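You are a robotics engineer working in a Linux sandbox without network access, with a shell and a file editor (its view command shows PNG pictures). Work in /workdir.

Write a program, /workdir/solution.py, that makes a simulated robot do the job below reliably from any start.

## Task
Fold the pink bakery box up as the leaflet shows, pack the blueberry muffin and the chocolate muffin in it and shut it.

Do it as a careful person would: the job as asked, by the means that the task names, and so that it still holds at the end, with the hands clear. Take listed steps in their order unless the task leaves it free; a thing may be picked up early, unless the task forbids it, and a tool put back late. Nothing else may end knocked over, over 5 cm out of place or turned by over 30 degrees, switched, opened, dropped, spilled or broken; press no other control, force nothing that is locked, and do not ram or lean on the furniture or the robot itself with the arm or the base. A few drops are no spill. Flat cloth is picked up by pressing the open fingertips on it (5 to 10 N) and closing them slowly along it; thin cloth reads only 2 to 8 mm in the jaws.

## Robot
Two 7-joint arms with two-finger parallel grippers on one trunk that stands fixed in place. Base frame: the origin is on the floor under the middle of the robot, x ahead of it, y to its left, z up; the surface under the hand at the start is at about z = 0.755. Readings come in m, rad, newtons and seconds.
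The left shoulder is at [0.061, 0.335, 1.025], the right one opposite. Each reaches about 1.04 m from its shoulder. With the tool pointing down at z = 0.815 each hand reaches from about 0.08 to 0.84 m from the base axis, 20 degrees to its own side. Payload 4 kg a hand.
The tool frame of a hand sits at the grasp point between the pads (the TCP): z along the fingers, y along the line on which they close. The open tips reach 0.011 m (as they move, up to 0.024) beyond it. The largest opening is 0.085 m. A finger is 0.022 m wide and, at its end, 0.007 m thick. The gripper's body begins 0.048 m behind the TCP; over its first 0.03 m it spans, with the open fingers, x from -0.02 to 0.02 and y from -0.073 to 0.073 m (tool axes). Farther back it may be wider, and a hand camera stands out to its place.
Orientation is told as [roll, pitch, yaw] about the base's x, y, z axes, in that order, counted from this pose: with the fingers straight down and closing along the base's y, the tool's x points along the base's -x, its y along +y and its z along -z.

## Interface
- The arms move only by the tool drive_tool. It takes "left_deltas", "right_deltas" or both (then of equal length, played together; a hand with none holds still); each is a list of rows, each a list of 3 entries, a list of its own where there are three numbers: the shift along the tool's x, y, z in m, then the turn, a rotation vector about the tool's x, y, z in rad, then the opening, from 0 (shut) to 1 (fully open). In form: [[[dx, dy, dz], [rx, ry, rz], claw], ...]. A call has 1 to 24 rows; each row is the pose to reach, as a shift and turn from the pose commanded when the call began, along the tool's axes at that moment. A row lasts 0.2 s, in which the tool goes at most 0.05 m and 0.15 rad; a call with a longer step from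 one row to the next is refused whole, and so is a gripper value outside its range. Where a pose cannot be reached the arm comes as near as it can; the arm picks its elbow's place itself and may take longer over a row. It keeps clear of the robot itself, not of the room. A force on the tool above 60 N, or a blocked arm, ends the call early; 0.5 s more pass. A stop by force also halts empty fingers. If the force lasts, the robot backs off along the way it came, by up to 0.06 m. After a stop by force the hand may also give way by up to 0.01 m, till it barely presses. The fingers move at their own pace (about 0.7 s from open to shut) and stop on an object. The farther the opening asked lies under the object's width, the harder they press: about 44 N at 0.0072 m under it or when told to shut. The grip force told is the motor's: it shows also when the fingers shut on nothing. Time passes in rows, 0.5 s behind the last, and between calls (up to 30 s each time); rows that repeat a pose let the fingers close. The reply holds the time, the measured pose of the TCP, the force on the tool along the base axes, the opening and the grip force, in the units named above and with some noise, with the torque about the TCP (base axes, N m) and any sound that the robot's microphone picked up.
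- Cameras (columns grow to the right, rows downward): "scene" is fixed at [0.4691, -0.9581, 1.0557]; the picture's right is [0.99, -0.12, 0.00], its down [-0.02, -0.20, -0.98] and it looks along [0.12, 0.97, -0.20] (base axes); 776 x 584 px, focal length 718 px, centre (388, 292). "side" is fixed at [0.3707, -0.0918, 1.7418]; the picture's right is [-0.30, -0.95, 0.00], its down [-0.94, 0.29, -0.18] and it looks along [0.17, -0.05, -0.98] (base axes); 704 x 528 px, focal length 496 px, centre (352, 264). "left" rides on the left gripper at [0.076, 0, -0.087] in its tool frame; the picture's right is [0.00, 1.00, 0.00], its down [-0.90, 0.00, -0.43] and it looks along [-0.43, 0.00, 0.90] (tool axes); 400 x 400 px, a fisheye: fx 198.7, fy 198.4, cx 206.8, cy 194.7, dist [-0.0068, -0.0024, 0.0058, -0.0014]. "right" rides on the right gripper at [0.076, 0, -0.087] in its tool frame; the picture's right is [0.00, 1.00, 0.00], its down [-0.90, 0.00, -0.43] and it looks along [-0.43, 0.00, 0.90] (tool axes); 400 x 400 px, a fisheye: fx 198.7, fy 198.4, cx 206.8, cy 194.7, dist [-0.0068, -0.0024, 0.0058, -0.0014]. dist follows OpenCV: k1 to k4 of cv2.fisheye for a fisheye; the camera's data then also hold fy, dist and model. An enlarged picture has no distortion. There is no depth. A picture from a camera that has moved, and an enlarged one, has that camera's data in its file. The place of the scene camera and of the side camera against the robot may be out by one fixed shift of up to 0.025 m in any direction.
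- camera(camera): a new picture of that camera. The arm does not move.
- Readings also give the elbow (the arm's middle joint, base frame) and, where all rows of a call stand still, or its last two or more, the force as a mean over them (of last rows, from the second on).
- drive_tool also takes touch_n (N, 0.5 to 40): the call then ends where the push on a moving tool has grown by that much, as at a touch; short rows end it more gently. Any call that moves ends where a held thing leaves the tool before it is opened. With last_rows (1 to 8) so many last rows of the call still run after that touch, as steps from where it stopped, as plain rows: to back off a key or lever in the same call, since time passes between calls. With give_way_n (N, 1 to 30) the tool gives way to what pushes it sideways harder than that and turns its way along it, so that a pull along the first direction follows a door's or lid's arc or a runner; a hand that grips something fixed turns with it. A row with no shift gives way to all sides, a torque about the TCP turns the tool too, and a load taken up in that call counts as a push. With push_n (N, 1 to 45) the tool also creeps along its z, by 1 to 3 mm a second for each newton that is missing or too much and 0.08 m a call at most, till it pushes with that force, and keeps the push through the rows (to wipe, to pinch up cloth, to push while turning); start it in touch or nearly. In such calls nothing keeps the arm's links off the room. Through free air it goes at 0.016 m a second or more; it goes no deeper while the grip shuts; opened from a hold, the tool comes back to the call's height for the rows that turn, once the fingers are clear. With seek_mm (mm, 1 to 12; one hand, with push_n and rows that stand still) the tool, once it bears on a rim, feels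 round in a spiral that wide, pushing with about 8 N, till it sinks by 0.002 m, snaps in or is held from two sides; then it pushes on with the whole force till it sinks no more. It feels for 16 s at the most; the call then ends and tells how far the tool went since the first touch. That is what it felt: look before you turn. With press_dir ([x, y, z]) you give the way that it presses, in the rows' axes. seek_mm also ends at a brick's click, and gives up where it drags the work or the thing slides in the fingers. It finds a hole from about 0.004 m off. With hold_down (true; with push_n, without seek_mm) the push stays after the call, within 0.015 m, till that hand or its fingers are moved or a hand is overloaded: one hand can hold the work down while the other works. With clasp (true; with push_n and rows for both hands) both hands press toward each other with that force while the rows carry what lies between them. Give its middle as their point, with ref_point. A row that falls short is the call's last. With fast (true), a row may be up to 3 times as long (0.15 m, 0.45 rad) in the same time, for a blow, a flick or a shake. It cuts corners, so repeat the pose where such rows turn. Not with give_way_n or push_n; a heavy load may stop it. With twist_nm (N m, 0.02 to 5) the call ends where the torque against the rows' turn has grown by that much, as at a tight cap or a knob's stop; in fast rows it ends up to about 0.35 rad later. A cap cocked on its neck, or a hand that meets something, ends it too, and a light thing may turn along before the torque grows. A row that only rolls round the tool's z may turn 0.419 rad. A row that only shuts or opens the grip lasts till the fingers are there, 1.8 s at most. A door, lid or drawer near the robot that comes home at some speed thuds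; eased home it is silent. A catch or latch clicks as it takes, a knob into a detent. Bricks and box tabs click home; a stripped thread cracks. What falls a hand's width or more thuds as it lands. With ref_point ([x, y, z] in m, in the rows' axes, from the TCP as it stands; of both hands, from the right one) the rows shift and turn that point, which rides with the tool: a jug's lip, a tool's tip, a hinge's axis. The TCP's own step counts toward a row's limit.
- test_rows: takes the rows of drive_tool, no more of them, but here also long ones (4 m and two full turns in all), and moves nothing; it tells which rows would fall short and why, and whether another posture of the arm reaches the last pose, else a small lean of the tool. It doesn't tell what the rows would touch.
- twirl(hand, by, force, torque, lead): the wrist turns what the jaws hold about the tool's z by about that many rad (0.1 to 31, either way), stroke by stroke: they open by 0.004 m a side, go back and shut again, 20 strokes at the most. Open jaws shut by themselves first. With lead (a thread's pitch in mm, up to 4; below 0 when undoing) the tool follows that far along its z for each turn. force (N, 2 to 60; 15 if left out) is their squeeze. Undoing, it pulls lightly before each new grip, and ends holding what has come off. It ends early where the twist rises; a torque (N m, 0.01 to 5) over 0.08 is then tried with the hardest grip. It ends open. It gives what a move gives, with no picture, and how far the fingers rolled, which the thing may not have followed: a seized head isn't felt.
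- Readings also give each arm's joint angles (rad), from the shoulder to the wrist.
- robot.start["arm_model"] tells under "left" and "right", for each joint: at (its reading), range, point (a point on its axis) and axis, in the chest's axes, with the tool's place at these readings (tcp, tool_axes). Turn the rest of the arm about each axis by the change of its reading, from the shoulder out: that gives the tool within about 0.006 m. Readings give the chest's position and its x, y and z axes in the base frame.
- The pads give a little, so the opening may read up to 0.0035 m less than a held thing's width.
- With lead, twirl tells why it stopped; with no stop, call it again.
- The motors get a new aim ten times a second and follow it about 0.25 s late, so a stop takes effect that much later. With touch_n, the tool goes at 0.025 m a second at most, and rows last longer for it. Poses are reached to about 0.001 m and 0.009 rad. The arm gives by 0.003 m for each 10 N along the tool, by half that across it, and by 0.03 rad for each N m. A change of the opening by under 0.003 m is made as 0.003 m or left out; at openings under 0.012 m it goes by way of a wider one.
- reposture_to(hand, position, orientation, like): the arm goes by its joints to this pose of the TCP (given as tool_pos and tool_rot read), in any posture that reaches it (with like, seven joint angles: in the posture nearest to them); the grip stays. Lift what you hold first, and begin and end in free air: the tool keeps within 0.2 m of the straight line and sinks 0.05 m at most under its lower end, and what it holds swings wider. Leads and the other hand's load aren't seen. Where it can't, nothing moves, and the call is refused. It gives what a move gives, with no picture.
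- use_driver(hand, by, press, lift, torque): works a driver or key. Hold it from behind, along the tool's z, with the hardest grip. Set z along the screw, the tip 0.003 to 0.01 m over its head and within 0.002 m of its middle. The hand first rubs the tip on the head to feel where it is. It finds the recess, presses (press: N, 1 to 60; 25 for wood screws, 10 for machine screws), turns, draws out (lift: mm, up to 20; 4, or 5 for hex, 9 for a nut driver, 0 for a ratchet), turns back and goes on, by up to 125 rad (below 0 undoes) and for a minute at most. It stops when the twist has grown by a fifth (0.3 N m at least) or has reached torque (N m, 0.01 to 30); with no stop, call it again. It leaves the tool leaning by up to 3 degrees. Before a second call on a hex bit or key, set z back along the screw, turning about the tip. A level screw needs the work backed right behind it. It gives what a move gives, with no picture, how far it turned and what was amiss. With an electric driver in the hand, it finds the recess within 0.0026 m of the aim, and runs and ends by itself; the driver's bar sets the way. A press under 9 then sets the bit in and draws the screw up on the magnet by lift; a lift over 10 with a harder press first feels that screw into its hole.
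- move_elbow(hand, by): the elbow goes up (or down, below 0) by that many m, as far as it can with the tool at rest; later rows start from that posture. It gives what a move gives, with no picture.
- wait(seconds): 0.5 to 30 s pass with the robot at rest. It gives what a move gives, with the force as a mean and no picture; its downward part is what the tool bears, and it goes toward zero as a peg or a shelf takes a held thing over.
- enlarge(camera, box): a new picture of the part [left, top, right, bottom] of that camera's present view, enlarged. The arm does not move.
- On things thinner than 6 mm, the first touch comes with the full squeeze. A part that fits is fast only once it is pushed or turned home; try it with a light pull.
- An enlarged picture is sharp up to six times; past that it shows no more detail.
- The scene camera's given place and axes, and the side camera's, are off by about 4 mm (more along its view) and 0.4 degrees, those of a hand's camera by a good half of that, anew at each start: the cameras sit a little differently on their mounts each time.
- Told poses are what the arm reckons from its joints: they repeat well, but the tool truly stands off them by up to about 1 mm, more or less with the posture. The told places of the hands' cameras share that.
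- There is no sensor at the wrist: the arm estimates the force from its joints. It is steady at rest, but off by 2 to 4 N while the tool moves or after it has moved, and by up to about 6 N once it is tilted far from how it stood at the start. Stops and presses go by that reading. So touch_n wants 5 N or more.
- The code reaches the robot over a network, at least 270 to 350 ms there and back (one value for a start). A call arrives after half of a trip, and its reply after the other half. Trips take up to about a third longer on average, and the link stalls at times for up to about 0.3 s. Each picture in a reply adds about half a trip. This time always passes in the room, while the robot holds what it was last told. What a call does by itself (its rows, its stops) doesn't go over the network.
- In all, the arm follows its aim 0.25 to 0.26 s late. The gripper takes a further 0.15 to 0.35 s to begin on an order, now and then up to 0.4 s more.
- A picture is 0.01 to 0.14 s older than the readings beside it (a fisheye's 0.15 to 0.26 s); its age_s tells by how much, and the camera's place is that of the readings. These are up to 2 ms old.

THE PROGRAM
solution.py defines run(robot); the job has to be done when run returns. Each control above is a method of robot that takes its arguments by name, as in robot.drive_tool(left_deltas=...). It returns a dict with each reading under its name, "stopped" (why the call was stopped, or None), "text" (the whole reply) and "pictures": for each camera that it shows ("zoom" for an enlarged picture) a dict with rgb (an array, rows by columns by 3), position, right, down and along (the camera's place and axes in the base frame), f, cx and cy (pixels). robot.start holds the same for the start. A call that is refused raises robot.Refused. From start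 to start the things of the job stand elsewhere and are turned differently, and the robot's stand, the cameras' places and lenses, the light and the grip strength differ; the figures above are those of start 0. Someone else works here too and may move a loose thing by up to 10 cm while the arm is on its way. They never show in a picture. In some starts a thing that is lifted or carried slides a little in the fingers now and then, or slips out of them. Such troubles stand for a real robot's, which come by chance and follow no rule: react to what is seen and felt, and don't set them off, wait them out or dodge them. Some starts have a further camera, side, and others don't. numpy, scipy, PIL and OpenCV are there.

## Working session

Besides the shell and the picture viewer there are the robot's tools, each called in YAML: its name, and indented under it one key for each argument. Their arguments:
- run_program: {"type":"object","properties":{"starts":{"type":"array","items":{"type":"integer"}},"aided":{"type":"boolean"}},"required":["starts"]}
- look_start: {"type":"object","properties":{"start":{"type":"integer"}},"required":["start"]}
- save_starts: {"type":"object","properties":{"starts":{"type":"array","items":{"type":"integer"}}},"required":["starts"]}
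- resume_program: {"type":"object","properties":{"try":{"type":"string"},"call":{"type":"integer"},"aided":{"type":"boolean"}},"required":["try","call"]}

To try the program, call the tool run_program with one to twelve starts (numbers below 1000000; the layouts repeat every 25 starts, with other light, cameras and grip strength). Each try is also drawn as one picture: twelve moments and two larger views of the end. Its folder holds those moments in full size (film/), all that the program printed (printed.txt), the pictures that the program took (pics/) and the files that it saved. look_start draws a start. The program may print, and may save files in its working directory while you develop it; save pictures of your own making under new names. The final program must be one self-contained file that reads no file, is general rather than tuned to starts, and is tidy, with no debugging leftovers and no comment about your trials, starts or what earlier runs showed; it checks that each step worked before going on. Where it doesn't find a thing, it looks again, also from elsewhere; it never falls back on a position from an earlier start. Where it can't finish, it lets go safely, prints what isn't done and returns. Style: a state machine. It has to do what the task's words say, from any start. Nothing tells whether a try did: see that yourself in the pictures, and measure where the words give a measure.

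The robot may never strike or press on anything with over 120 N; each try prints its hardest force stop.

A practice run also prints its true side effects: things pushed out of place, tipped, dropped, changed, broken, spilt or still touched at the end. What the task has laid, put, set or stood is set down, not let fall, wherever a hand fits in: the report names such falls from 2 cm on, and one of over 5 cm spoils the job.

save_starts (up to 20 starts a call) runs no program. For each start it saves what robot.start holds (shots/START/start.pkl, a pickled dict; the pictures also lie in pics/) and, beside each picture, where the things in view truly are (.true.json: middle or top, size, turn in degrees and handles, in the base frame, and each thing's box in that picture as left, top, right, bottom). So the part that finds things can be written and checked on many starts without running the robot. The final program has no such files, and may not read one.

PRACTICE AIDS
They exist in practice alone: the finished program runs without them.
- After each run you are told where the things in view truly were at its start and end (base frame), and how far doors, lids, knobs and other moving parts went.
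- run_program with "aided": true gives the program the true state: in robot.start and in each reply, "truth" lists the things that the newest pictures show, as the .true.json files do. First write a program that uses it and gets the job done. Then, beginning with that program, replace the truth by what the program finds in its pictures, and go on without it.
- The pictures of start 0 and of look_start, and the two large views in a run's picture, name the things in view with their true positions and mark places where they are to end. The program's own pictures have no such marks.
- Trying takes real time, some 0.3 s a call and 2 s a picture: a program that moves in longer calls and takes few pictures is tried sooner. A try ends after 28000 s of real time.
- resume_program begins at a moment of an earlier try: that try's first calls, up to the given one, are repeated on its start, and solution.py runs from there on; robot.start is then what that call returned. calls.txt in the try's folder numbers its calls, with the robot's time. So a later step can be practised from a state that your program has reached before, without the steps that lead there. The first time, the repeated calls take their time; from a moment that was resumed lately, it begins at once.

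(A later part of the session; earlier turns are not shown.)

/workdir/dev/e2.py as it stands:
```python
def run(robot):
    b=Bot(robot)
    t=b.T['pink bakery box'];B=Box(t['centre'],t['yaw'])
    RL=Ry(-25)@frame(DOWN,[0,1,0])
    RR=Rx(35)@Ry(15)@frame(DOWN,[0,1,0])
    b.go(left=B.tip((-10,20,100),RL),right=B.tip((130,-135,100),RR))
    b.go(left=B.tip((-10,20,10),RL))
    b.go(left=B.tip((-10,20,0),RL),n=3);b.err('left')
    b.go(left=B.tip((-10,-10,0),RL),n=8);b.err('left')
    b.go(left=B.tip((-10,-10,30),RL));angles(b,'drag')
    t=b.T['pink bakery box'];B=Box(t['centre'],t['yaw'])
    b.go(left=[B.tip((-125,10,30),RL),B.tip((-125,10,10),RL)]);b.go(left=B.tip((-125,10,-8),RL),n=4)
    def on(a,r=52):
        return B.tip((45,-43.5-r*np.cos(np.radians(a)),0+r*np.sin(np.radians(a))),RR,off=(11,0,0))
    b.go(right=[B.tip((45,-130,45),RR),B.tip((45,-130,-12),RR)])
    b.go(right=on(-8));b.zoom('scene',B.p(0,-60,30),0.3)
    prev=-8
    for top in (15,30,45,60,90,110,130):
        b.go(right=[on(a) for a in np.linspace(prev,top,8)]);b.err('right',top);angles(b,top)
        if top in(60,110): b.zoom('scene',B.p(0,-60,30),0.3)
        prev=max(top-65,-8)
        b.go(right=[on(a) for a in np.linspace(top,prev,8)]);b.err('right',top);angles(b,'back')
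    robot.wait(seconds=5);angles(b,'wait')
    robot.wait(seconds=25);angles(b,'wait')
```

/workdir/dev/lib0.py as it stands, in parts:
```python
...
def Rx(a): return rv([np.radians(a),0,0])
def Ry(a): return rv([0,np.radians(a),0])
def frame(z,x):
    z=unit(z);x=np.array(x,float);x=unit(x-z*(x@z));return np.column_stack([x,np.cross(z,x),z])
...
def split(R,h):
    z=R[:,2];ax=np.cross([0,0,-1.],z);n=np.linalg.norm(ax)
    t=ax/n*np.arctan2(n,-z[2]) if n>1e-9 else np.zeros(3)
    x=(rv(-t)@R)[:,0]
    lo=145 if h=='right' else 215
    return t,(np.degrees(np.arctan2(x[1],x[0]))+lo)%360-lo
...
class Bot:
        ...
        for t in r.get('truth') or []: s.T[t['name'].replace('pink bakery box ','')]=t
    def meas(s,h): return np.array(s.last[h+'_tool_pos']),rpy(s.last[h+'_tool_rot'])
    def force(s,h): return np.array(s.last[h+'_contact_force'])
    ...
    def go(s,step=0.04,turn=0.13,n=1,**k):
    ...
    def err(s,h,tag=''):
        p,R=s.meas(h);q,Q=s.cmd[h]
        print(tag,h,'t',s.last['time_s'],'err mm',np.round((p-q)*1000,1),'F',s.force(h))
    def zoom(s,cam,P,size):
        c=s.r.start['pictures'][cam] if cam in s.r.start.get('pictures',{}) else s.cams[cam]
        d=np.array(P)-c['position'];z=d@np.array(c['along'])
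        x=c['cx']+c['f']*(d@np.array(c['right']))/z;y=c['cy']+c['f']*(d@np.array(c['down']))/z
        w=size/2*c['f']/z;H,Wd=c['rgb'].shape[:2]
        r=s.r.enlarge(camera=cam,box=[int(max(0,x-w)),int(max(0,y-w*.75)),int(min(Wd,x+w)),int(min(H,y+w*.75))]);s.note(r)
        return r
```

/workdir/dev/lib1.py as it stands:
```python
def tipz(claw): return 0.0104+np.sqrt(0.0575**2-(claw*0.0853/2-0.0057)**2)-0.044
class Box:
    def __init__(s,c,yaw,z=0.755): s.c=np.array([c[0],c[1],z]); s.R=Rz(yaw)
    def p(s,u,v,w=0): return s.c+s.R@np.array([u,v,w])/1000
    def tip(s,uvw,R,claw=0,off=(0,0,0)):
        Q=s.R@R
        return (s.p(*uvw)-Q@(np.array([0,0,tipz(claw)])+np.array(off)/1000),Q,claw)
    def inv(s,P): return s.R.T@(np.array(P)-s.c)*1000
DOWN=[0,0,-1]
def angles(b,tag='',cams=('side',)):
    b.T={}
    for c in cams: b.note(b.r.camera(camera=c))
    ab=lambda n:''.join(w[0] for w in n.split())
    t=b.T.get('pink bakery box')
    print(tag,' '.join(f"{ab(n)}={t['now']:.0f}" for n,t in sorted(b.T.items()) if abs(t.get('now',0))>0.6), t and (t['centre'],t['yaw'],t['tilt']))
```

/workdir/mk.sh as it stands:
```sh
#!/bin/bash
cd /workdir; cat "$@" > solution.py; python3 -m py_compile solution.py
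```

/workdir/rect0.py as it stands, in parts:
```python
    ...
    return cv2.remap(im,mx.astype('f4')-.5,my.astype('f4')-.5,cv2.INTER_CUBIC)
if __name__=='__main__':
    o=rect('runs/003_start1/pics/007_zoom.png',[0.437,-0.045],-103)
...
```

```bash
cd /workdir; cat > dev/model.py <<'E'
"""Offline geometry: blank, gripper, arm."""
import numpy as np, pickle, cv2
from scipy.spatial.transform import Rotation as Rot
def rv(v): return Rot.from_rotvec(v).as_matrix()
def mir(P): return [(-u,v) for u,v in P][::-1]
def arcpts(c,r,a0,a1,n): return [(c[0]+r*np.cos(a),c[1]+r*np.sin(a)) for a in np.radians(np.linspace(a0,a1,n))]
EAR=[(73.5,45.7),(108.5,45.7),(112.7,50),(112.7,88),(88,103.2),(73.5,104.2)]
WING=[(67.6,107.5),(76,108.7),(85,111.7),(94,116.7),(103,123.7),(112,132.7),(121.5,143.5),(121.5,166.5),(67.6,185.5)]
tk=[(63.5,190)]+arcpts((43.5,226),20,0,90,6)
PANELS={ # name: parent, pivot, axis, outline
'base':(None,None,None,[(-75.8,-43.5),(75.8,-43.5),(75.8,43.5),(-75.8,43.5)]),
'fw':('base',(0,-43.5),(-1,0),[(-73.5,-43.5),(-73.5,-105)]+arcpts((0,-105),10.5,180,0,7)+[(73.5,-105),(73.5,-43.5)]),
'bw':('base',(0,43.5),(1,0),[(-73.5,43.5),(73.5,43.5),(73.5,105.4),(-73.5,105.4)]),
'l':('bw',(0,105.4),(1,0),[(-67.6,105.4),(67.6,105.4),(67.6,190),(-67.6,190)]),
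'tf':('l',(0,190),(1,0),tk+mir(tk))}
for s,k in((1,'r'),(-1,'l')):
    m=(lambda P:P) if s>0 else mir
    PANELS[k+'fe']=('fw',(73.5*s,0),(0,-s),m([(u,-v) for u,v in EAR]))
    PANELS[k+'be']=('bw',(73.5*s,0),(0,-s),m(EAR))
    PANELS[k+'lw']=('l',(67.6*s,0),(0,-s),m(WING))
    PANELS[k+'ow']=('base',(75.8*s,0),(0,-s),m([(75.8,-44.5),(137.7,-44.5),(137.7,44.5),(75.8,44.5)]))
    PANELS[k+'wt']=(k+'ow',(137.7*s,0),(0,-s),m([(137.7,-41.5),(142.6,-41.3),(142.6,41.3),(137.7,41.5)]))
    PANELS[k+'iw']=(k+'wt',(142.6*s,0),(0,-s),m([(142.6,-41.3),(203.2,-38.4),(203.2,38.4),(142.6,41.3)]))
def fold(A):
    T={}
    for n,(par,pv,ax,_) in PANELS.items():
        if par is None: T[n]=(np.eye(3),np.array([0,0,0.8]));continue
        R=rv(np.radians(A.get(n,0))*np.array([*ax,0.]));p=np.array([*pv,0.]);Q,t=T[par]
        T[n]=(Q@R,Q@(p-R@p)+t)
    return T
def pt(A,n,u,v,w=0): Q,t=fold(A)[n];return Q@np.array([u,v,w])+t
_S={}
def samples(n,step=2.5):
    if n not in _S:
        P=np.array(PANELS[n][3],'f4');lo,hi=P.min(0),P.max(0)
        G=[(u,v) for u in np.arange(lo[0],hi[0],step) for v in np.arange(lo[1],hi[1],step) if cv2.pointPolygonTest(P,(float(u),float(v)),False)>0]
        for a,b in zip(P,np.roll(P,-1,0)):
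            G+=[a+(b-a)*f for f in np.linspace(0,1,int(np.linalg.norm(b-a)/1.5)+2)]
        _S[n]=np.c_[np.array(G),np.zeros(len(G))]
    return _S[n]
def tipz(w): return 10.4+np.sqrt(57.5**2-(w/2-5.7)**2)-44
def bar(a,b,hx,th):
    a=np.array([0,*a],float);b=np.array([0,*b],float);d=b-a;L=np.linalg.norm(d);d/=L
    return ((a+b)/2,np.column_stack([[1,0,0],np.cross(d,[1,0,0]),d]),np.array([hx,th,L/2+th*.8]))
def bx(x,y,z): return (np.array([sum(x),sum(y),sum(z)])/2,np.eye(3),np.abs([x[1]-x[0],y[1]-y[0],z[1]-z[0]])/2)
def gripper(width):
    w=width/2;t=tipz(width);G={}
    a=np.arctan2(37,44)-np.arctan2(w-5.7,t-10.4+44)
    dr=(30.6+31.7*np.cos(a-0.117),-84+31.7*np.sin(a-0.117))
    for s,k in((1,'+'),(-1,'-')):
        G['pad'+k]=bx((-11,11),(s*w,s*(w+7)),(t-37.5,t))
        G['fol'+k]=bx((-7.5,7.5),(s*(w+5),s*(w+13.5)),(t-45,t-6))
        G['hull'+k]=bar((s*(w+9.5),t-11),(s*(w+26),t-45),7.5,4)
        G['fol2'+k]=bar((s*(w+7.5),t-44.5),(s*(w+26),t-50),13.5,6.5)
        G['spr'+k]=bar((s*13.2,-78),(s*(w+7.5),t-44.5),18,6)
        G['cpl'+k]=bar((s*dr[0],dr[1]),(s*(w+26),t-50),14,6)
        G['drv'+k]=bar((s*30.6,-84),(s*dr[0],dr[1]),6,8)
        G['palm'+k]=bar((s*30,-80),(s*9,-57),15,11)
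    G['palm']=bx((-15,15),(-20,20),(-96,-48))
    for i,an in enumerate((0,30,60)):
        Q=rv([0,0,np.radians(an)])
        G['body%d'%i]=(np.array([0,0,-119]),Q,np.array([37,10,24.]));G['bodyb%d'%i]=(np.array([0,0,-119]),Q,np.array([10,37,24.]))
        G['wr%d'%i]=(np.array([0,0,-245]),Q,np.array([43,12,103.]));G['wrb%d'%i]=(np.array([0,0,-245]),Q,np.array([12,43,103.]))
    G['vision']=bx((35,80),(-45,45),(-166,-138))
    G['cam']=(np.array([82,0,-99.]),rv([0,-0.445,0]),np.array([13,14,13.]))
    G['stalk']=(np.array([55,0,-111.]),rv([0,-0.445,0]),np.array([20,6,5.]))
    G['box']=bx((-56,-31),(-18,18),(-118,-77))
    return G
def place(G,p,R): return {n:(p+R@c,R@Q,h) for n,(c,Q,h) in G.items()}
def sdf(B,P):
    c,Q,h=B;d=np.abs((P-c)@Q)-h
    return np.linalg.norm(np.maximum(d,0),axis=1)+np.minimum(d.max(1),0)
CORN=np.array([[i,j,k] for i in(-1,1) for j in(-1,1) for k in(-1,1)],float)
EDGES=[(a,b) for a in range(8) for b in range(a) if np.abs(CORN[a]-CORN[b]).sum()==2]
def corners(B): c,Q,h=B;return c+(CORN*h)@Q.T
def edgepts(B,step=5):
    C=corners(B);return np.vstack([C[a]+(C[b]-C[a])*np.linspace(0,1,int(np.linalg.norm(C[a]-C[b])/step)+2)[:,None] for a,b in EDGES])
def hand(tip,R,width=0,off=(0,0,0)):
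    return place(gripper(width),np.array(tip,float)-R@(np.array([0,0,tipz(width)])+off),R)
def clear(G,A,lim=6):
    T=fold(A);out={}
    for n in PANELS:
        P=samples(n)@T[n][0].T+T[n][1]
        d,g=min((sdf(B,P).min()-0.8,g) for g,B in G.items())
        if d<lim: out[n]=(round(float(d),1),g)
    d,g=min((corners(B)[:,2].min(),g) for g,B in G.items())
    if d<lim: out['table']=(round(float(d),1),g)
    return out
def apart(G,H):
    PG=np.vstack([edgepts(B) for B in G.values()]);PH=np.vstack([edgepts(B) for B in H.values()])
    a=min((sdf(B,PH).min(),g) for g,B in G.items());b=min((sdf(B,PG).min(),g) for g,B in H.items())
    return round(float(min(a[0],b[0])),1),a[1],b[1]
def draw(A,hands=(),az=-60,el=25,size=(420,380),scale=1.1,centre=(0,10,70),extra=()):
    a,e=np.radians([az,el]);f=np.array([np.cos(a)*np.cos(e),np.sin(a)*np.cos(e),np.sin(e)])
    r=np.array([-np.sin(a),np.cos(a),0]);u=np.cross(f,r);W,H=size
    im=np.full((H,W,3),245,'u1');zb=np.full((H,W),-1e9);Y,X=np.mgrid[:H,:W]
    def poly(P,col):
        P=P-centre;q=np.c_[W/2+scale*P@r,H/2-scale*P@u];d=P@f
        M=np.zeros((H,W),'u1');cv2.fillPoly(M,[np.round(q*16).astype('i4')],1,shift=4);cv2.polylines(M,[np.round(q*16).astype('i4')],True,2,shift=4)
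        co=np.linalg.lstsq(np.c_[q,np.ones(len(q))],d,rcond=1e-3)[0];m=M>0
        D=np.clip(co[0]*X[m]+co[1]*Y[m]+co[2],d.min(),d.max())+(M[m]==2)*.6;k=D>zb[m]
        yy,xx=Y[m][k],X[m][k];zb[yy,xx]=D[k];im[yy,xx]=np.where((M[yy,xx]==2)[:,None],20,col)
    T=fold(A)
    for n in PANELS:
        P=np.c_[np.array(PANELS[n][3]),np.zeros(len(PANELS[n][3]))]@T[n][0].T+T[n][1]
        nz=T[n][0][:,2]@f;poly(P,np.array([200,170,250] if nz>0 else [150,110,220])*(0.75+.25*abs(nz)))
    for G,col in zip(list(hands)+list(extra),([230,170,110],[110,200,130],[90,160,210],[90,160,210])):
        for B in G.values():
            C=corners(B)
            for ax in range(3):
                for s in(-1,1):
                    nz=s*B[1][:,ax]@f
                    if nz>0: i=np.where(CORN[:,ax]==s)[0][[0,1,3,2]];poly(C[i],np.array(col)*(.6+.4*nz))
    return im
AM=pickle.load(open('/workdir/shots/0/start.pkl','rb'))['arm_model']
def fk(h,q):
    m=AM[h];R=np.eye(3);t=np.zeros(3);ax=[];pp=[]
    for i in range(7):
        a=np.array(m['axis'][i]);p=np.array(m['point'][i]);ax.append(R@a);pp.append(R@p+t)
        Q=rv(a/np.linalg.norm(a)*(q[i]-m['at'][i]));t=t+R@(p-Q@p);R=R@Q
    up=np.array([0,0,1.0248])
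    return R@m['tcp']+t+up,R@np.array(m['tool_axes']).T,np.array(ax),np.array(pp)+up
def ik(h,p,R,q,n=60):
    q=np.array(q,float);lim=np.array(AM[h]['range'])
    for i in range(n):
        t,Q,ax,pp=fk(h,q);e=np.r_[p-t,0.3*Rot.from_matrix(R@Q.T).as_rotvec()]
        if np.linalg.norm(e)<2e-4: break
        J=np.vstack([np.cross(ax,t-pp).T,0.3*ax.T]);dq=J.T@np.linalg.solve(J@J.T+1e-4*np.eye(6),e)
        q=np.clip(q+dq*min(1,0.3/np.abs(dq).max()),lim[:,0],lim[:,1])
    return q,np.linalg.norm(e)
E
cat > t.py <<'E'
import sys;sys.path.insert(0,'dev')
from model import *
exec(open('dev/lib0.py').read())
D=[0,0,-1]
G=hand((0,0,0),frame(D,[0,1,0]),0);H=hand((160,0,0),frame(D,[1,0,0]),85)
A=dict(fw=90,bw=90,rfe=90,rbe=90,lfe=60,row=90,rwt=90,riw=90)
cv2.imwrite('pics/m.png',np.hstack([draw(A,[G,H],az=-90,el=19,centre=(80,0,90)),draw(A,[G,H],centre=(50,0,90))]))
d=pickle.load(open('shots/3/start.pkl','rb'))
for h in('left','right'): print(fk(h,d[h+'_joint angles'])[:2],d[h+'_tool_pos'])
# the pair that the robot refused
print(apart(hand((25,25,-8),Rx(-12)@frame(D,[0,1,0])),hand((30,-43.5-57*np.cos(.785)-7,40),frame(D,[1,0,0]))))
E
python3 t.py
```

```text
(array([0.5182, 0.1637, 1.0095]), array([[-1.    , -0.0011,  0.0006],
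       [-0.0011,  1.    , -0.0023],
       [-0.0006, -0.0023, -1.    ]])) [0.5185, 0.1638, 1.0094]
(array([ 0.4819, -0.2511,  1.0023]), array([[-1.    ,  0.0036, -0.0048],
       [ 0.0035,  1.    ,  0.0026],
       [ 0.0048,  0.0026, -1.    ]])) [0.4818, -0.2506, 1.0025]
(22.1, 'box', 'drv-')
```

View /workdir/pics/m.png

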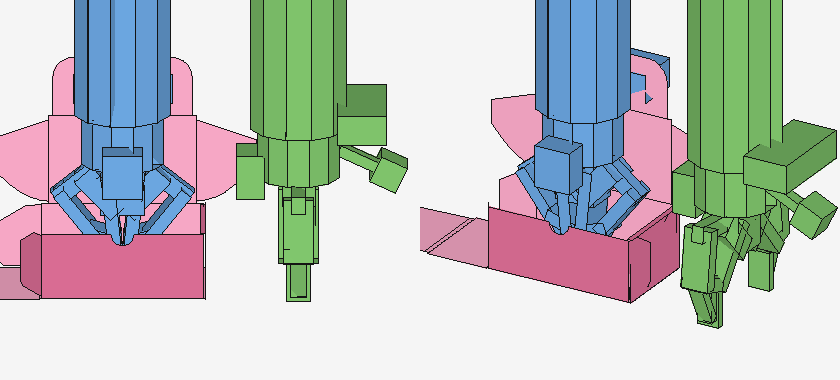

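```bash
cd /workdir; cat > dev/dry.py <<'E'
import sys,json,glob,pickle;sys.path.insert(0,'/workdir/dev')
import numpy as np, model as M
from scipy.spatial.transform import Rotation as Rot
R0=np.diag([-1.,1,-1])
def truth(s):
    T={}
    for f in sorted(glob.glob(f'/workdir/shots/{s}/pics/*.true.json')):
        for t in json.load(open(f))['things']: T[t['name']]=t
    return list(T.values())
class Dry:
    class Refused(Exception): pass
    def __init__(s,n):
        s.start=pickle.load(open(f'/workdir/shots/{n}/start.pkl','rb'));s.start['truth']=truth(n)
        s.q={h:np.array(s.start[h+'_joint angles']) for h in('left','right')}
        s.P={h:(np.array(s.start[h+'_tool_pos']),Rot.from_euler('xyz',s.start[h+'_tool_rot']).as_matrix()@R0) for h in s.q}
        s.w={h:1. for h in s.q};s.t=0;s.n=0
    def reply(s):
        r=dict(s.start);r['text']='';r['time_s']=round(s.t,1)
        for h in s.q:
            r[h+'_tool_pos']=s.P[h][0].tolist();r[h+'_tool_rot']=Rot.from_matrix(s.P[h][1]@R0).as_euler('xyz').tolist();r[h+'_width']=s.w[h]*.085;r[h+'_joint angles']=s.q[h].tolist()
        return r
    def drive_tool(s,left_deltas=None,right_deltas=None,**k):
        D={h:d for h,d in(('left',left_deltas),('right',right_deltas)) if d};P0=dict(s.P);s.n+=1;bad={};gap=(99,)
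        N=len(next(iter(D.values())))
        for i in range(N):
            for h,d in D.items():
                p,R=P0[h];a,b,c=d[i];s.P[h]=(p+R@a,R@M.rv(b));s.w[h]=c
                s.q[h],e=M.ik(h,*s.P[h],s.q[h])
                if e>1e-3: bad[h]=(i,round(e,3),np.round(s.q[h],2))
            if i%3==0 or i==N-1:
                if np.linalg.norm(s.P['left'][0]-s.P['right'][0])<0.3:
                    gap=min(gap,M.apart(*[M.place(M.gripper(s.w[h]*85),s.P[h][0]*1000,s.P[h][1]) for h in s.q]))
        if bad: print('DRY call',s.n,'reach',bad)
        if gap[0]<28: print('DRY call',s.n,'gap',gap)
        s.t+=0.2*N+0.8
        return s.reply()
    def __getattr__(s,n): return lambda **k:s.reply()
if __name__=='__main__':
    import runpy,io,contextlib
    for n in sys.argv[1:]:
        f=io.StringIO();d=Dry(int(n))
        with contextlib.redirect_stdout(f): runpy.run_path('/workdir/solution.py')['run'](d)
        print('start',n,'calls',d.n,'t',round(d.t));print('\n'.join(l for l in f.getvalue().split('\n') if l.startswith('DRY')))
E
sed -i 's/RR=Rx(35)@Ry(15)@frame(DOWN,\[0,1,0\])/RR=Rx(25)@Ry(-10)@frame(DOWN,[0,1,0])/; s/(130,-135,100)/(70,-125,100)/' dev/e2.py; ./mk.sh dev/lib0.py dev/lib1.py dev/e2.py; python3 dev/dry.py 1
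```

```text
start 1 calls 24 t 53
```

run_program:
  starts: [1]
  aided: true

```text
start 1: the program ran to its end; ended at 96 s after 46 calls; force stops 0; side effects: muffin box left side is still touched; picture: runs/015_start1/film.png
truly, at the start (base frame, m): pink bakery box middle [0.437, -0.045, 0.756], turned -103.0 degrees; blueberry muffin middle [0.607, 0.192, 0.787], turned -107.0 degrees; pink bakery box inside top [0.441, -0.046, 0.757], turned -103.0 degrees; chocolate muffin middle [0.511, 0.221, 0.787], turned -67.0 degrees; pink bakery box right outer wall middle [0.414, -0.15, 0.756], turned to -0.0 degrees (shut 90.0, open 0.0); pink bakery box right wall top middle [0.406, -0.182, 0.756], turned to -0.0 degrees (shut 90.0, open 0.0); pink bakery box right inner wall middle [0.399, -0.214, 0.756], turned to -0.0 degrees (shut 90.0, open 0.0); pink bakery box right back ear middle [0.488, -0.151, 0.756], turned to 0.0 degrees (shut 90.0, open 0.0); pink bakery box right front ear middle [0.346, -0.119, 0.756], turned to -0.0 degrees (shut 90.0, open 0.0); pink bakery box right lid wing middle [0.561, -0.166, 0.756], turned to 0.0 degrees (shut 90.0, open 0.0); pink bakery box back wall middle [0.51, -0.062, 0.756], turned to -0.0 degrees (shut 90.0, open 0.0); pink bakery box front wall middle [0.365, -0.029, 0.756], turned to 0.0 degrees (shut 90.0, open 0.0); pink bakery box lid middle [0.582, -0.078, 0.756], turned to -0.0 degrees (shut 90.0, open 0.0); muffin board middle [0.559, 0.207, 0.761], turned 73.0 degrees; pink bakery box left back ear middle [0.528, 0.028, 0.756], turned to 0.0 degrees (shut 90.0, open 0.0); pink bakery box left inner wall middle [0.476, 0.123, 0.756], turned to -0.0 degrees (shut 90.0, open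 0.0)
truly, at the end (base frame, m): pink bakery box middle [0.428, -0.046, 0.756], turned -97.0 degrees; blueberry muffin middle [0.607, 0.192, 0.787], turned -107.0 degrees; pink bakery box inside top [0.432, -0.046, 0.757], turned -97.0 degrees; chocolate muffin middle [0.511, 0.221, 0.787], turned -67.0 degrees; pink bakery box left wall top middle [0.446, 0.093, 0.756], turned to 0.7 degrees (shut 90.0, open 0.0); pink bakery box left outer wall middle [0.442, 0.06, 0.756], turned to -0.0 degrees (shut 90.0, open 0.0); pink bakery box left inner wall middle [0.45, 0.125, 0.756], turned to -0.0 degrees (shut 90.0, open 0.0); pink bakery box front wall middle [0.36, -0.037, 0.773], turned to 34.7 degrees (shut 90.0, open 0.0); pink bakery box left back ear middle [0.512, 0.036, 0.756], turned to 1.3 degrees (shut 90.0, open 0.0); pink bakery box right front ear middle [0.349, -0.129, 0.773], turned to 0.0 degrees (shut 90.0, open 0.0); pink bakery box left front ear middle [0.373, 0.054, 0.773], turned to 1.4 degrees (shut 90.0, open 0.0); pink bakery box right outer wall middle [0.414, -0.152, 0.756], turned to 0.0 degrees (shut 90.0, open 0.0); pink bakery box left lid wing middle [0.586, 0.024, 0.757], turned to 1.3 degrees (shut 90.0, open 0.0); pink bakery box back wall middle [0.502, -0.056, 0.756], turned to 0.0 degrees (shut 90.0, open 0.0); muffin board middle [0.559, 0.207, 0.761], turned 73.0 degrees; pink bakery box right wall top middle [0.41, -0.185, 0.756], turned to -0.0 degrees (shut 90.0, open 0.0)
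truly, parts that move: pink bakery box right outer wall turns from 90 (shut) to 0 (open) degrees: -0 at the start, -0 to 0.1 on the way, 0 at the end; pink bakery box right wall top turns from 90 (shut) to 0 (open) degrees: -0 at the start, -0.1 to -0 on the way, -0 at the end; pink bakery box right inner wall turns from 90 (shut) to 0 (open) degrees: -0 at the start, -0 to -0 on the way, -0 at the end; pink bakery box right back ear turns from 90 (shut) to 0 (open) degrees: 0 at the start, 0 to 0 on the way, 0 at the end; pink bakery box right front ear turns from 90 (shut) to 0 (open) degrees: -0 at the start, -0 to -0 on the way, 0 at the end; pink bakery box right lid wing turns from 90 (shut) to 0 (open) degrees: 0 at the start, 0 to 0 on the way, 0 at the end; pink bakery box back wall turns from 90 (shut) to 0 (open) degrees: -0 at the start, -0 to 1.4 on the way, 0 at the end; pink bakery box front wall turns from 90 (shut) to 0 (open) degrees: 0 at the start, 0 to 71 on the way, 34.7 at the end
 left t 10.5 err mm [-0.9  0.   3.3] F [-0.4  0.9  6.9]
 left t 12.9 err mm [ 2.2 -0.5  3.3] F [ 3.1 -0.1  6.5]
drag  ([0.414, -0.041, 0.756], -103.0, 0)
15 right t 23.4 err mm [-0.7 -0.1  0.6] F [-3.5  1.5 -3.1]
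15 fw=10 lbe=5 lfe=5 llw=4 low=6 ([0.419, -0.042, 0.764], -101.0, 6)
15 right t 26.4 err mm [-0.7  0.   0.2] F [ 0.5  2.3 -2. ]
back fw=1 lbe=1 lfe=1 llw=1 ([0.419, -0.042, 0.756], -101.0, 0)
30 right t 29.3 err mm [-2.1  0.5  0.5] F [-2.   1.  -2.6]
30 bw=1 fw=14 lbe=8 lfe=7 llw=5 low=9 lwt=1 ([0.422, -0.043, 0.768], -100.0, 9)
30 right t 32.2 err mm [-0.4 -0.3  0.1] F [ 0.6  1.9 -0.1]
back lbe=1 lfe=1 llw=1 lwt=1 ([0.422, -0.044, 0.756], -100.0, 0)
45 right t 35.1 err mm [-0.1 -0.6  0.4] F [-0.4  1.6 -1. ]
45 lbe=1 lfe=1 llw=1 lwt=1 ([0.422, -0.044, 0.756], -100.0, 0)
45 right t 38.0 err mm [-0.3 -0.6  0.1] F [ 1.2  1.6 -0.1]
back lbe=1 lfe=1 llw=1 lwt=1 ([0.422, -0.044, 0.756], -100.0, 0)
60 right t 40.9 err mm [-0.4 -0.7  0.1] F [ 0.7  1.2 -2.6]
60 fw=1 lbe=1 lfe=1 llw=1 lwt=1 ([0.422, -0.044, 0.756], -100.0, 0)
60 right t 44.3 err mm [-0.5 -0.3  0.2] F [-0.1  1.7  1.1]
back fw=1 lbe=1 lfe=1 llw=1 lwt=1 ([0.422, -0.044, 0.756], -100.0, 0)
90 right t 47.3 err mm [-0.4 -0.6  1. ] F [-2.7  2.6 -2. ]
90 fw=71 lbe=1 lfe=1 llw=1 lwt=1 ([0.428, -0.046, 0.756], -97.0, 0)
90 right t 50.2 err mm [-0.8 -0.8 -0.1] F [ 1.4  1.  -1.1]
back fw=35 lbe=1 lfe=1 llw=1 lwt=1 ([0.428, -0.046, 0.756], -97.0, 0)
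110 right t 53.1 err mm [ 0.2 -0.5  0.2] F [-1.   1.2 -1. ]
110 fw=35 lbe=1 lfe=1 llw=1 lwt=1 ([0.428, -0.046, 0.756], -97.0, 0)
110 right t 56.5 err mm [ 0.  -0.8  0.3] F [ 1.4  1.5 -0.8]
back fw=35 lbe=1 lfe=1 llw=1 lwt=1 ([0.428, -0.046, 0.756], -97.0, 0)
130 right t 59.4 err mm [ 0.1 -0.8 -0.3] F [ 0.9  0.8 -0.3]
130 fw=35 lbe=1 lfe=1 llw=1 lwt=1 ([0.428, -0.046, 0.756], -97.0, 0)
130 right t 62.3 err mm [-0.5 -0.7  0. ] F [ 0.9  2.  -1.1]
back fw=35 lbe=1 lfe=1 llw=1 lwt=1 ([0.428, -0.046, 0.756], -97.0, 0)
wait fw=35 lbe=1 lfe=1 llw=1 lwt=1 ([0.428, -0.046, 0.756], -97.0, 0)
wait fw=35 lbe=1 lfe=1 llw=1 lwt=1 ([0.428, -0.046, 0.756], -97.0, 0)
```

```bash
cd /workdir; R=$(ls -d runs/* | tail -1); cat $R/printed.txt | cut -c1-130 | head -8
```

```text
 left t 10.5 err mm [-0.9  0.   3.3] F [-0.4  0.9  6.9]
 left t 12.9 err mm [ 2.2 -0.5  3.3] F [ 3.1 -0.1  6.5]
drag  ([0.414, -0.041, 0.756], -103.0, 0)
15 right t 23.4 err mm [-0.7 -0.1  0.6] F [-3.5  1.5 -3.1]
15 fw=10 lbe=5 lfe=5 llw=4 low=6 ([0.419, -0.042, 0.764], -101.0, 6)
15 right t 26.4 err mm [-0.7  0.   0.2] F [ 0.5  2.3 -2. ]
back fw=1 lbe=1 lfe=1 llw=1 ([0.419, -0.042, 0.756], -101.0, 0)
30 right t 29.3 err mm [-2.1  0.5  0.5] F [-2.   1.  -2.6]
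```

```bash
cd /workdir; cat > dev/e2.py <<'E'
def run(robot):
    import os
    print(os.getcwd(),os.path.exists('/workdir/dev/model.py'))
    b=Bot(robot)
    t=b.T['pink bakery box'];B=Box(t['centre'],t['yaw'])
    RL=Rx(-15)@Ry(-25)@frame(DOWN,[0,1,0])
    RR=Rx(25)@Ry(-5)@frame(DOWN,[0,1,0])
    RR=Rx(25)@frame(DOWN,[0,-1,0])
    RR=Rx(25)@Ry(-5)@frame(DOWN,[0,1,0])
    b.go(left=B.tip((-30,30,100),RL),right=B.tip((70,-125,100),RR))
    b.go(left=B.tip((-30,30,12),RL))
    b.go(left=B.tip((-30,30,2),RL),n=3);b.err('left')
    b.go(left=B.tip((-30,5,2),RL),n=8);b.err('left')
    b.go(left=B.tip((-30,5,-6),RL),n=3);angles(b,'drag')
    t=b.T['pink bakery box'];B=Box(t['centre'],t['yaw'])
    def on(a):
        if a<65: return B.tip((45,-43.5-61.5*np.cos(np.radians(a)),61.5*np.sin(np.radians(a))),RR,off=(11,0,-14))
        return B.tip((45,-43.5-47.5*np.cos(np.radians(a)),47.5*np.sin(np.radians(a))),RR,off=(11,0,0))
    b.go(right=[B.tip((45,-135,45),RR),B.tip((45,-135,-12),RR)])
    b.go(right=on(-5))
    prev=-5
    for top,low,hold in ((30,-5,0),(50,0,0),(70,15,0),(70,15,15),(90,30,0),(110,45,0),(130,60,0),(150,70,0)):
        b.go(right=[on(a) for a in np.linspace(prev,top,10)]);b.err('right',top)
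        if hold: robot.wait(seconds=hold)
        angles(b,top)
        if top in(70,130): b.zoom('scene',B.p(0,-40,50),0.35)
        prev=low
        b.go(right=[on(a) for a in np.linspace(top,prev,8)]);angles(b,'back')
    robot.wait(seconds=15);angles(b,'wait')
E
./mk.sh dev/lib0.py dev/lib1.py dev/e2.py; python3 dev/dry.py 1
```

```text
start 1 calls 24 t 58
```

run_program:
  starts: [1]
  aided: true

```text
start 1: the program ran to its end; ended at 101 s after 47 calls; force stops 0; side effects: muffin box is still touched; picture: runs/016_start1/film.png
truly, at the start (base frame, m): pink bakery box middle [0.437, -0.045, 0.756], turned -103.0 degrees; blueberry muffin middle [0.607, 0.192, 0.787], turned -107.0 degrees; pink bakery box inside top [0.441, -0.046, 0.757], turned -103.0 degrees; chocolate muffin middle [0.511, 0.221, 0.787], turned -67.0 degrees; pink bakery box right outer wall middle [0.414, -0.15, 0.756], turned to -0.0 degrees (shut 90.0, open 0.0); pink bakery box right wall top middle [0.406, -0.182, 0.756], turned to -0.0 degrees (shut 90.0, open 0.0); pink bakery box right inner wall middle [0.399, -0.214, 0.756], turned to -0.0 degrees (shut 90.0, open 0.0); pink bakery box right back ear middle [0.488, -0.151, 0.756], turned to 0.0 degrees (shut 90.0, open 0.0); pink bakery box right front ear middle [0.346, -0.119, 0.756], turned to -0.0 degrees (shut 90.0, open 0.0); pink bakery box right lid wing middle [0.561, -0.166, 0.756], turned to 0.0 degrees (shut 90.0, open 0.0); pink bakery box back wall middle [0.51, -0.062, 0.756], turned to -0.0 degrees (shut 90.0, open 0.0); pink bakery box front wall middle [0.365, -0.029, 0.756], turned to 0.0 degrees (shut 90.0, open 0.0); pink bakery box lid middle [0.582, -0.078, 0.756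], turned to -0.0 degrees (shut 90.0, open 0.0); muffin board middle [0.559, 0.207, 0.761], turned 73.0 degrees; pink bakery box left back ear middle [0.528, 0.028, 0.756], turned to 0.0 degrees (shut 90.0, open 0.0); pink bakery box left inner wall middle [0.476, 0.123, 0.756], turned to -0.0 degrees (shut 90.0, open 0.0)
truly, at the end (base frame, m): pink bakery box middle [0.42, -0.044, 0.756], turned -102.0 degrees; blueberry muffin middle [0.607, 0.192, 0.787], turned -107.0 degrees; pink bakery box inside top [0.424, -0.044, 0.757], turned -102.0 degrees; chocolate muffin middle [0.511, 0.221, 0.787], turned -67.0 degrees; pink bakery box front wall middle [0.372, -0.033, 0.786], turned to 78.9 degrees (shut 90.0, open 0.0); pink bakery box back wall middle [0.493, -0.059, 0.756], turned to 0.0 degrees (shut 90.0, open 0.0); pink bakery box right front ear middle [0.351, -0.123, 0.784], turned to -7.1 degrees (shut 90.0, open 0.0); pink bakery box left back ear middle [0.51, 0.032, 0.756], turned to 0.0 degrees (shut 90.0, open 0.0); pink bakery box left outer wall middle [0.442, 0.061, 0.756], turned to 0.0 degrees (shut 90.0, open 0.0); pink bakery box left front ear middle [0.389, 0.057, 0.784], turned to -7.1 degrees (shut 90.0, open 0.0); pink bakery box left wall top middle [0.449, 0.094, 0.756], turned to 0.0 degrees (shut 90.0, open 0.0); pink bakery box right outer wall middle [0.398, -0.148, 0.756], turned to 0.0 degrees (shut 90.0, open 0.0); pink bakery box lid middle [0.565, -0.074, 0.756], turned to -0.0 degrees (shut 90.0, open 0.0); pink bakery box left lid wing middle [0.583, 0.015, 0.756], turned to 0.0 degrees (shut 90.0, open 0.0); pink bakery box left inner wall middle [0.456, 0.126, 0.756], turned to -0.0 degrees (shut 90.0, open 0.0); pink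 bakery box right back ear middle [0.472, -0.149, 0.756], turned to 0.0 degrees (shut 90.0, open 0.0)
truly, parts that move: pink bakery box right outer wall turns from 90 (shut) to 0 (open) degrees: -0 at the start, -0 to -0 on the way, 0 at the end; pink bakery box right wall top turns from 90 (shut) to 0 (open) degrees: -0 at the start, -0 to -0 on the way, -0 at the end; pink bakery box right inner wall turns from 90 (shut) to 0 (open) degrees: -0 at the start, -0 to -0 on the way, -0 at the end; pink bakery box right back ear turns from 90 (shut) to 0 (open) degrees: 0 at the start, 0 to 0 on the way, 0 at the end; pink bakery box right front ear turns from 90 (shut) to 0 (open) degrees: -0 at the start, -18.8 to -0 on the way, -7.1 at the end; pink bakery box right lid wing turns from 90 (shut) to 0 (open) degrees: 0 at the start, 0 to 0 on the way, 0 at the end; pink bakery box back wall turns from 90 (shut) to 0 (open) degrees: -0 at the start, -0 to 2 on the way, 0 at the end; pink bakery box front wall turns from 90 (shut) to 0 (open) degrees: 0 at the start, 0 to 147.3 on the way, 78.9 at the end
/workdir/runs/016_start1 True
 left t 10.5 err mm [-0.4 -0.2  3.5] F [-0.5  0.8  7.8]
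 left t 12.9 err mm [ 2.4 -0.6  3.5] F [ 4.2 -0.8  7.4]
drag  ([0.419, -0.042, 0.756], -102.0, 0)
30 right t 20.5 err mm [-2.1 -0.7  0.4] F [-5.1  0.2 -0.7]
30 bw=2 fw=24 ([0.42, -0.043, 0.757], -102.0, 2)
back fw=9 ([0.42, -0.043, 0.756], -102.0, 0)
50 right t 26.8 err mm [-0.7 -0.4  0.6] F [-2.6  1.4 -2.3]
50 fw=49 ([0.42, -0.043, 0.756], -102.0, 0)
back fw=23 ([0.42, -0.043, 0.756], -102.0, 0)
70 right t 33.0 err mm [-0.5 -0.6  0.1] F [-2.1  0.2 -1.9]
70 fw=68 ([0.42, -0.043, 0.756], -102.0, 0)
back fw=34 ([0.42, -0.043, 0.756], -102.0, 0)
70 right t 39.8 err mm [-0.4 -0.3 -0.1] F [-2.4 -0.2 -1.8]
70 fw=69 ([0.42, -0.043, 0.756], -102.0, 0)
back fw=39 ([0.42, -0.043, 0.756], -102.0, 0)
90 right t 62.3 err mm [ 0.5 -0.2  0.3] F [-1.8  1.2 -1.1]
90 fw=89 ([0.42, -0.043, 0.756], -102.0, 0)
back fw=45 ([0.42, -0.043, 0.756], -102.0, 0)
110 right t 68.5 err mm [ 0.2 -0.2  0.6] F [-0.8  0.7  1.1]
110 fw=110 ([0.42, -0.043, 0.756], -102.0, 0)
back fw=56 ([0.42, -0.043, 0.756], -102.0, 0)
130 right t 74.8 err mm [-0.2 -0.2  0.3] F [-0.8  1.3  0.9]
130 fw=130 ([0.42, -0.043, 0.756], -102.0, 0)
back fw=69 ([0.42, -0.043, 0.756], -102.0, 0)
150 right t 81.5 err mm [-2.3  0.2  3. ] F [-5.   0.1  5. ]
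150 fw=147 lfe=-19 rfe=-19 ([0.42, -0.043, 0.756], -102.0, 0)
back fw=79 lfe=-7 rfe=-7 ([0.42, -0.043, 0.756], -102.0, 0)
wait fw=79 lfe=-7 rfe=-7 ([0.42, -0.044, 0.756], -102.0, 0)
```

```bash
cd /workdir; sed -n 32,42p runs/016_start1/calls.txt; cat > dev/e3.py <<'E'
def run(robot):
    b=Bot(robot)
    angles(b,'start')
    t=b.T['pink bakery box'];B=Box(t['centre'],t['yaw'])
    RR=Rx(25)@Ry(-5)@frame(DOWN,[0,1,0])
    def on(a):
        return B.tip((45,-43.5-47.5*np.cos(np.radians(a)),47.5*np.sin(np.radians(a))),RR,off=(11,0,0))
    top=130;prev=60
    for hold in (0,5,10,20,40,60):
        b.go(right=[on(a) for a in np.linspace(prev,top,7)])
        t0=time.time()
        while hold>0: robot.wait(seconds=min(hold,30));hold-=30
        print('real',time.time()-t0)
        b.err('right');
        b.go(right=[on(a) for a in np.linspace(top,prev,7)]);angles(b,'back')
E
./mk.sh dev/lib0.py dev/lib1.py dev/e3.py
```

```text
32 65.5 s camera
33 68.5 s drive_tool
34 68.8 s camera
35 71.4 s drive_tool
36 71.8 s camera
37 74.8 s drive_tool
38 75.1 s camera
39 75.6 s enlarge
40 78.2 s drive_tool
41 78.5 s camera
42 81.5 s drive_tool
```

resume_program:
  try: "016_start1"
  call: 36
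  aided: true

```text
start 1: the program ran to its end; ended at 243 s after 26 calls; force stops 0; side effects: muffin box is still touched; picture: runs/017_start1/film.png
truly, at the start (base frame, m): pink bakery box middle [0.437, -0.045, 0.756], turned -103.0 degrees; blueberry muffin middle [0.607, 0.192, 0.787], turned -107.0 degrees; pink bakery box inside top [0.441, -0.046, 0.757], turned -103.0 degrees; chocolate muffin middle [0.511, 0.221, 0.787], turned -67.0 degrees; pink bakery box right outer wall middle [0.414, -0.15, 0.756], turned to -0.0 degrees (shut 90.0, open 0.0); pink bakery box right wall top middle [0.406, -0.182, 0.756], turned to -0.0 degrees (shut 90.0, open 0.0); pink bakery box right inner wall middle [0.399, -0.214, 0.756], turned to -0.0 degrees (shut 90.0, open 0.0); pink bakery box right back ear middle [0.488, -0.151, 0.756], turned to 0.0 degrees (shut 90.0, open 0.0); pink bakery box right front ear middle [0.346, -0.119, 0.756], turned to -0.0 degrees (shut 90.0, open 0.0); pink bakery box right lid wing middle [0.561, -0.166, 0.756], turned to 0.0 degrees (shut 90.0, open 0.0); pink bakery box back wall middle [0.51, -0.062, 0.756], turned to -0.0 degrees (shut 90.0, open 0.0); pink bakery box front wall middle [0.365, -0.029, 0.756], turned to 0.0 degrees (shut 90.0, open 0.0); pink bakery box lid middle [0.582, -0.078, 0.756], turned to -0.0 degrees (shut 90.0, open 0.0); muffin board middle [0.559, 0.207, 0.761], turned 73.0 degrees; pink bakery box left back ear middle [0.528, 0.028, 0.756], turned to 0.0 degrees (shut 90.0, open 0.0); pink bakery box left inner wall middle [0.476, 0.123, 0.756], turned to -0.0 degrees (shut 90.0, open 0.0)
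truly, at the end (base frame, m): pink bakery box middle [0.42, -0.044, 0.756], turned -102.0 degrees; blueberry muffin middle [0.607, 0.192, 0.787], turned -107.0 degrees; pink bakery box inside top [0.424, -0.045, 0.757], turned -102.0 degrees; chocolate muffin middle [0.511, 0.221, 0.787], turned -67.0 degrees; pink bakery box front wall middle [0.371, -0.034, 0.786], turned to 78.1 degrees (shut 90.0, open 0.0); pink bakery box back wall middle [0.493, -0.059, 0.756], turned to 0.0 degrees (shut 90.0, open 0.0); pink bakery box right front ear middle [0.353, -0.124, 0.784], turned to 0.0 degrees (shut 90.0, open 0.0); pink bakery box left back ear middle [0.51, 0.032, 0.756], turned to 0.0 degrees (shut 90.0, open 0.0); pink bakery box left outer wall middle [0.442, 0.061, 0.756], turned to 0.0 degrees (shut 90.0, open 0.0); pink bakery box left front ear middle [0.39, 0.056, 0.784], turned to 0.0 degrees (shut 90.0, open 0.0); pink bakery box left wall top middle [0.449, 0.093, 0.756], turned to -0.0 degrees (shut 90.0, open 0.0); pink bakery box right outer wall middle [0.399, -0.149, 0.756], turned to 0.0 degrees (shut 90.0, open 0.0); pink bakery box lid middle [0.565, -0.074, 0.756], turned to -0.0 degrees (shut 90.0, open 0.0); pink bakery box left lid wing middle [0.583, 0.015, 0.756], turned to 0.0 degrees (shut 90.0, open 0.0); pink bakery box left inner wall middle [0.455, 0.125, 0.756], turned to -0.0 degrees (shut 90.0, open 0.0); pink bakery box right back ear middle [0.473, -0.149, 0.756], turned to 0.0 degrees (shut 90.0, open 0.0)
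truly, parts that move: pink bakery box right outer wall turns from 90 (shut) to 0 (open) degrees: -0 at the start, -0 to -0 on the way, 0 at the end; pink bakery box right wall top turns from 90 (shut) to 0 (open) degrees: -0 at the start, -0 to -0 on the way, -0 at the end; pink bakery box right inner wall turns from 90 (shut) to 0 (open) degrees: -0 at the start, -0 to -0 on the way, -0 at the end; pink bakery box right back ear turns from 90 (shut) to 0 (open) degrees: 0 at the start, 0 to 0 on the way, 0 at the end; pink bakery box right front ear turns from 90 (shut) to 0 (open) degrees: -0 at the start, -0 to -0 on the way, 0 at the end; pink bakery box right lid wing turns from 90 (shut) to 0 (open) degrees: 0 at the start, 0 to 0 on the way, 0 at the end; pink bakery box back wall turns from 90 (shut) to 0 (open) degrees: -0 at the start, -0 to 2 on the way, 0 at the end; pink bakery box front wall turns from 90 (shut) to 0 (open) degrees: 0 at the start, 0 to 132.4 on the way, 78.1 at the end
start fw=56 ([0.42, -0.043, 0.756], -102.0, 0)
real 3.337860107421875e-06
 right t 74.7 err mm [ 0.4  0.5 -0.4] F [-2.4  1.5 -0.3]
back fw=67 ([0.42, -0.043, 0.756], -102.0, 0)
real 8.329435110092163
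 right t 79.6 err mm [ 0.5  0.7 -0.1] F [-2.3  1.3  0.4]
back fw=77 ([0.42, -0.043, 0.756], -102.0, 0)
real 15.985214471817017
 right t 90.4 err mm [0.1 0.5 0. ] F [-0.7  0.3 -1.2]
back fw=78 ([0.42, -0.044, 0.756], -102.0, 0)
real 29.722933769226074
 right t 106.2 err mm [ 0.2  0.2 -0.1] F [-1.3  0.9 -2.1]
back fw=78 ([0.42, -0.044, 0.756], -102.0, 0)
real 55.734363317489624
 right t 132.0 err mm [ 0.4  0.7 -0.1] F [-0.7  0.5 -1.6]
back fw=78 ([0.42, -0.044, 0.756], -102.0, 0)
real 85.16860461235046
 right t 178.6 err mm [0.7 0.2 0.2] F [-0.8  1.3 -0.3]
back fw=78 ([0.42, -0.044, 0.756], -102.0, 0)
```

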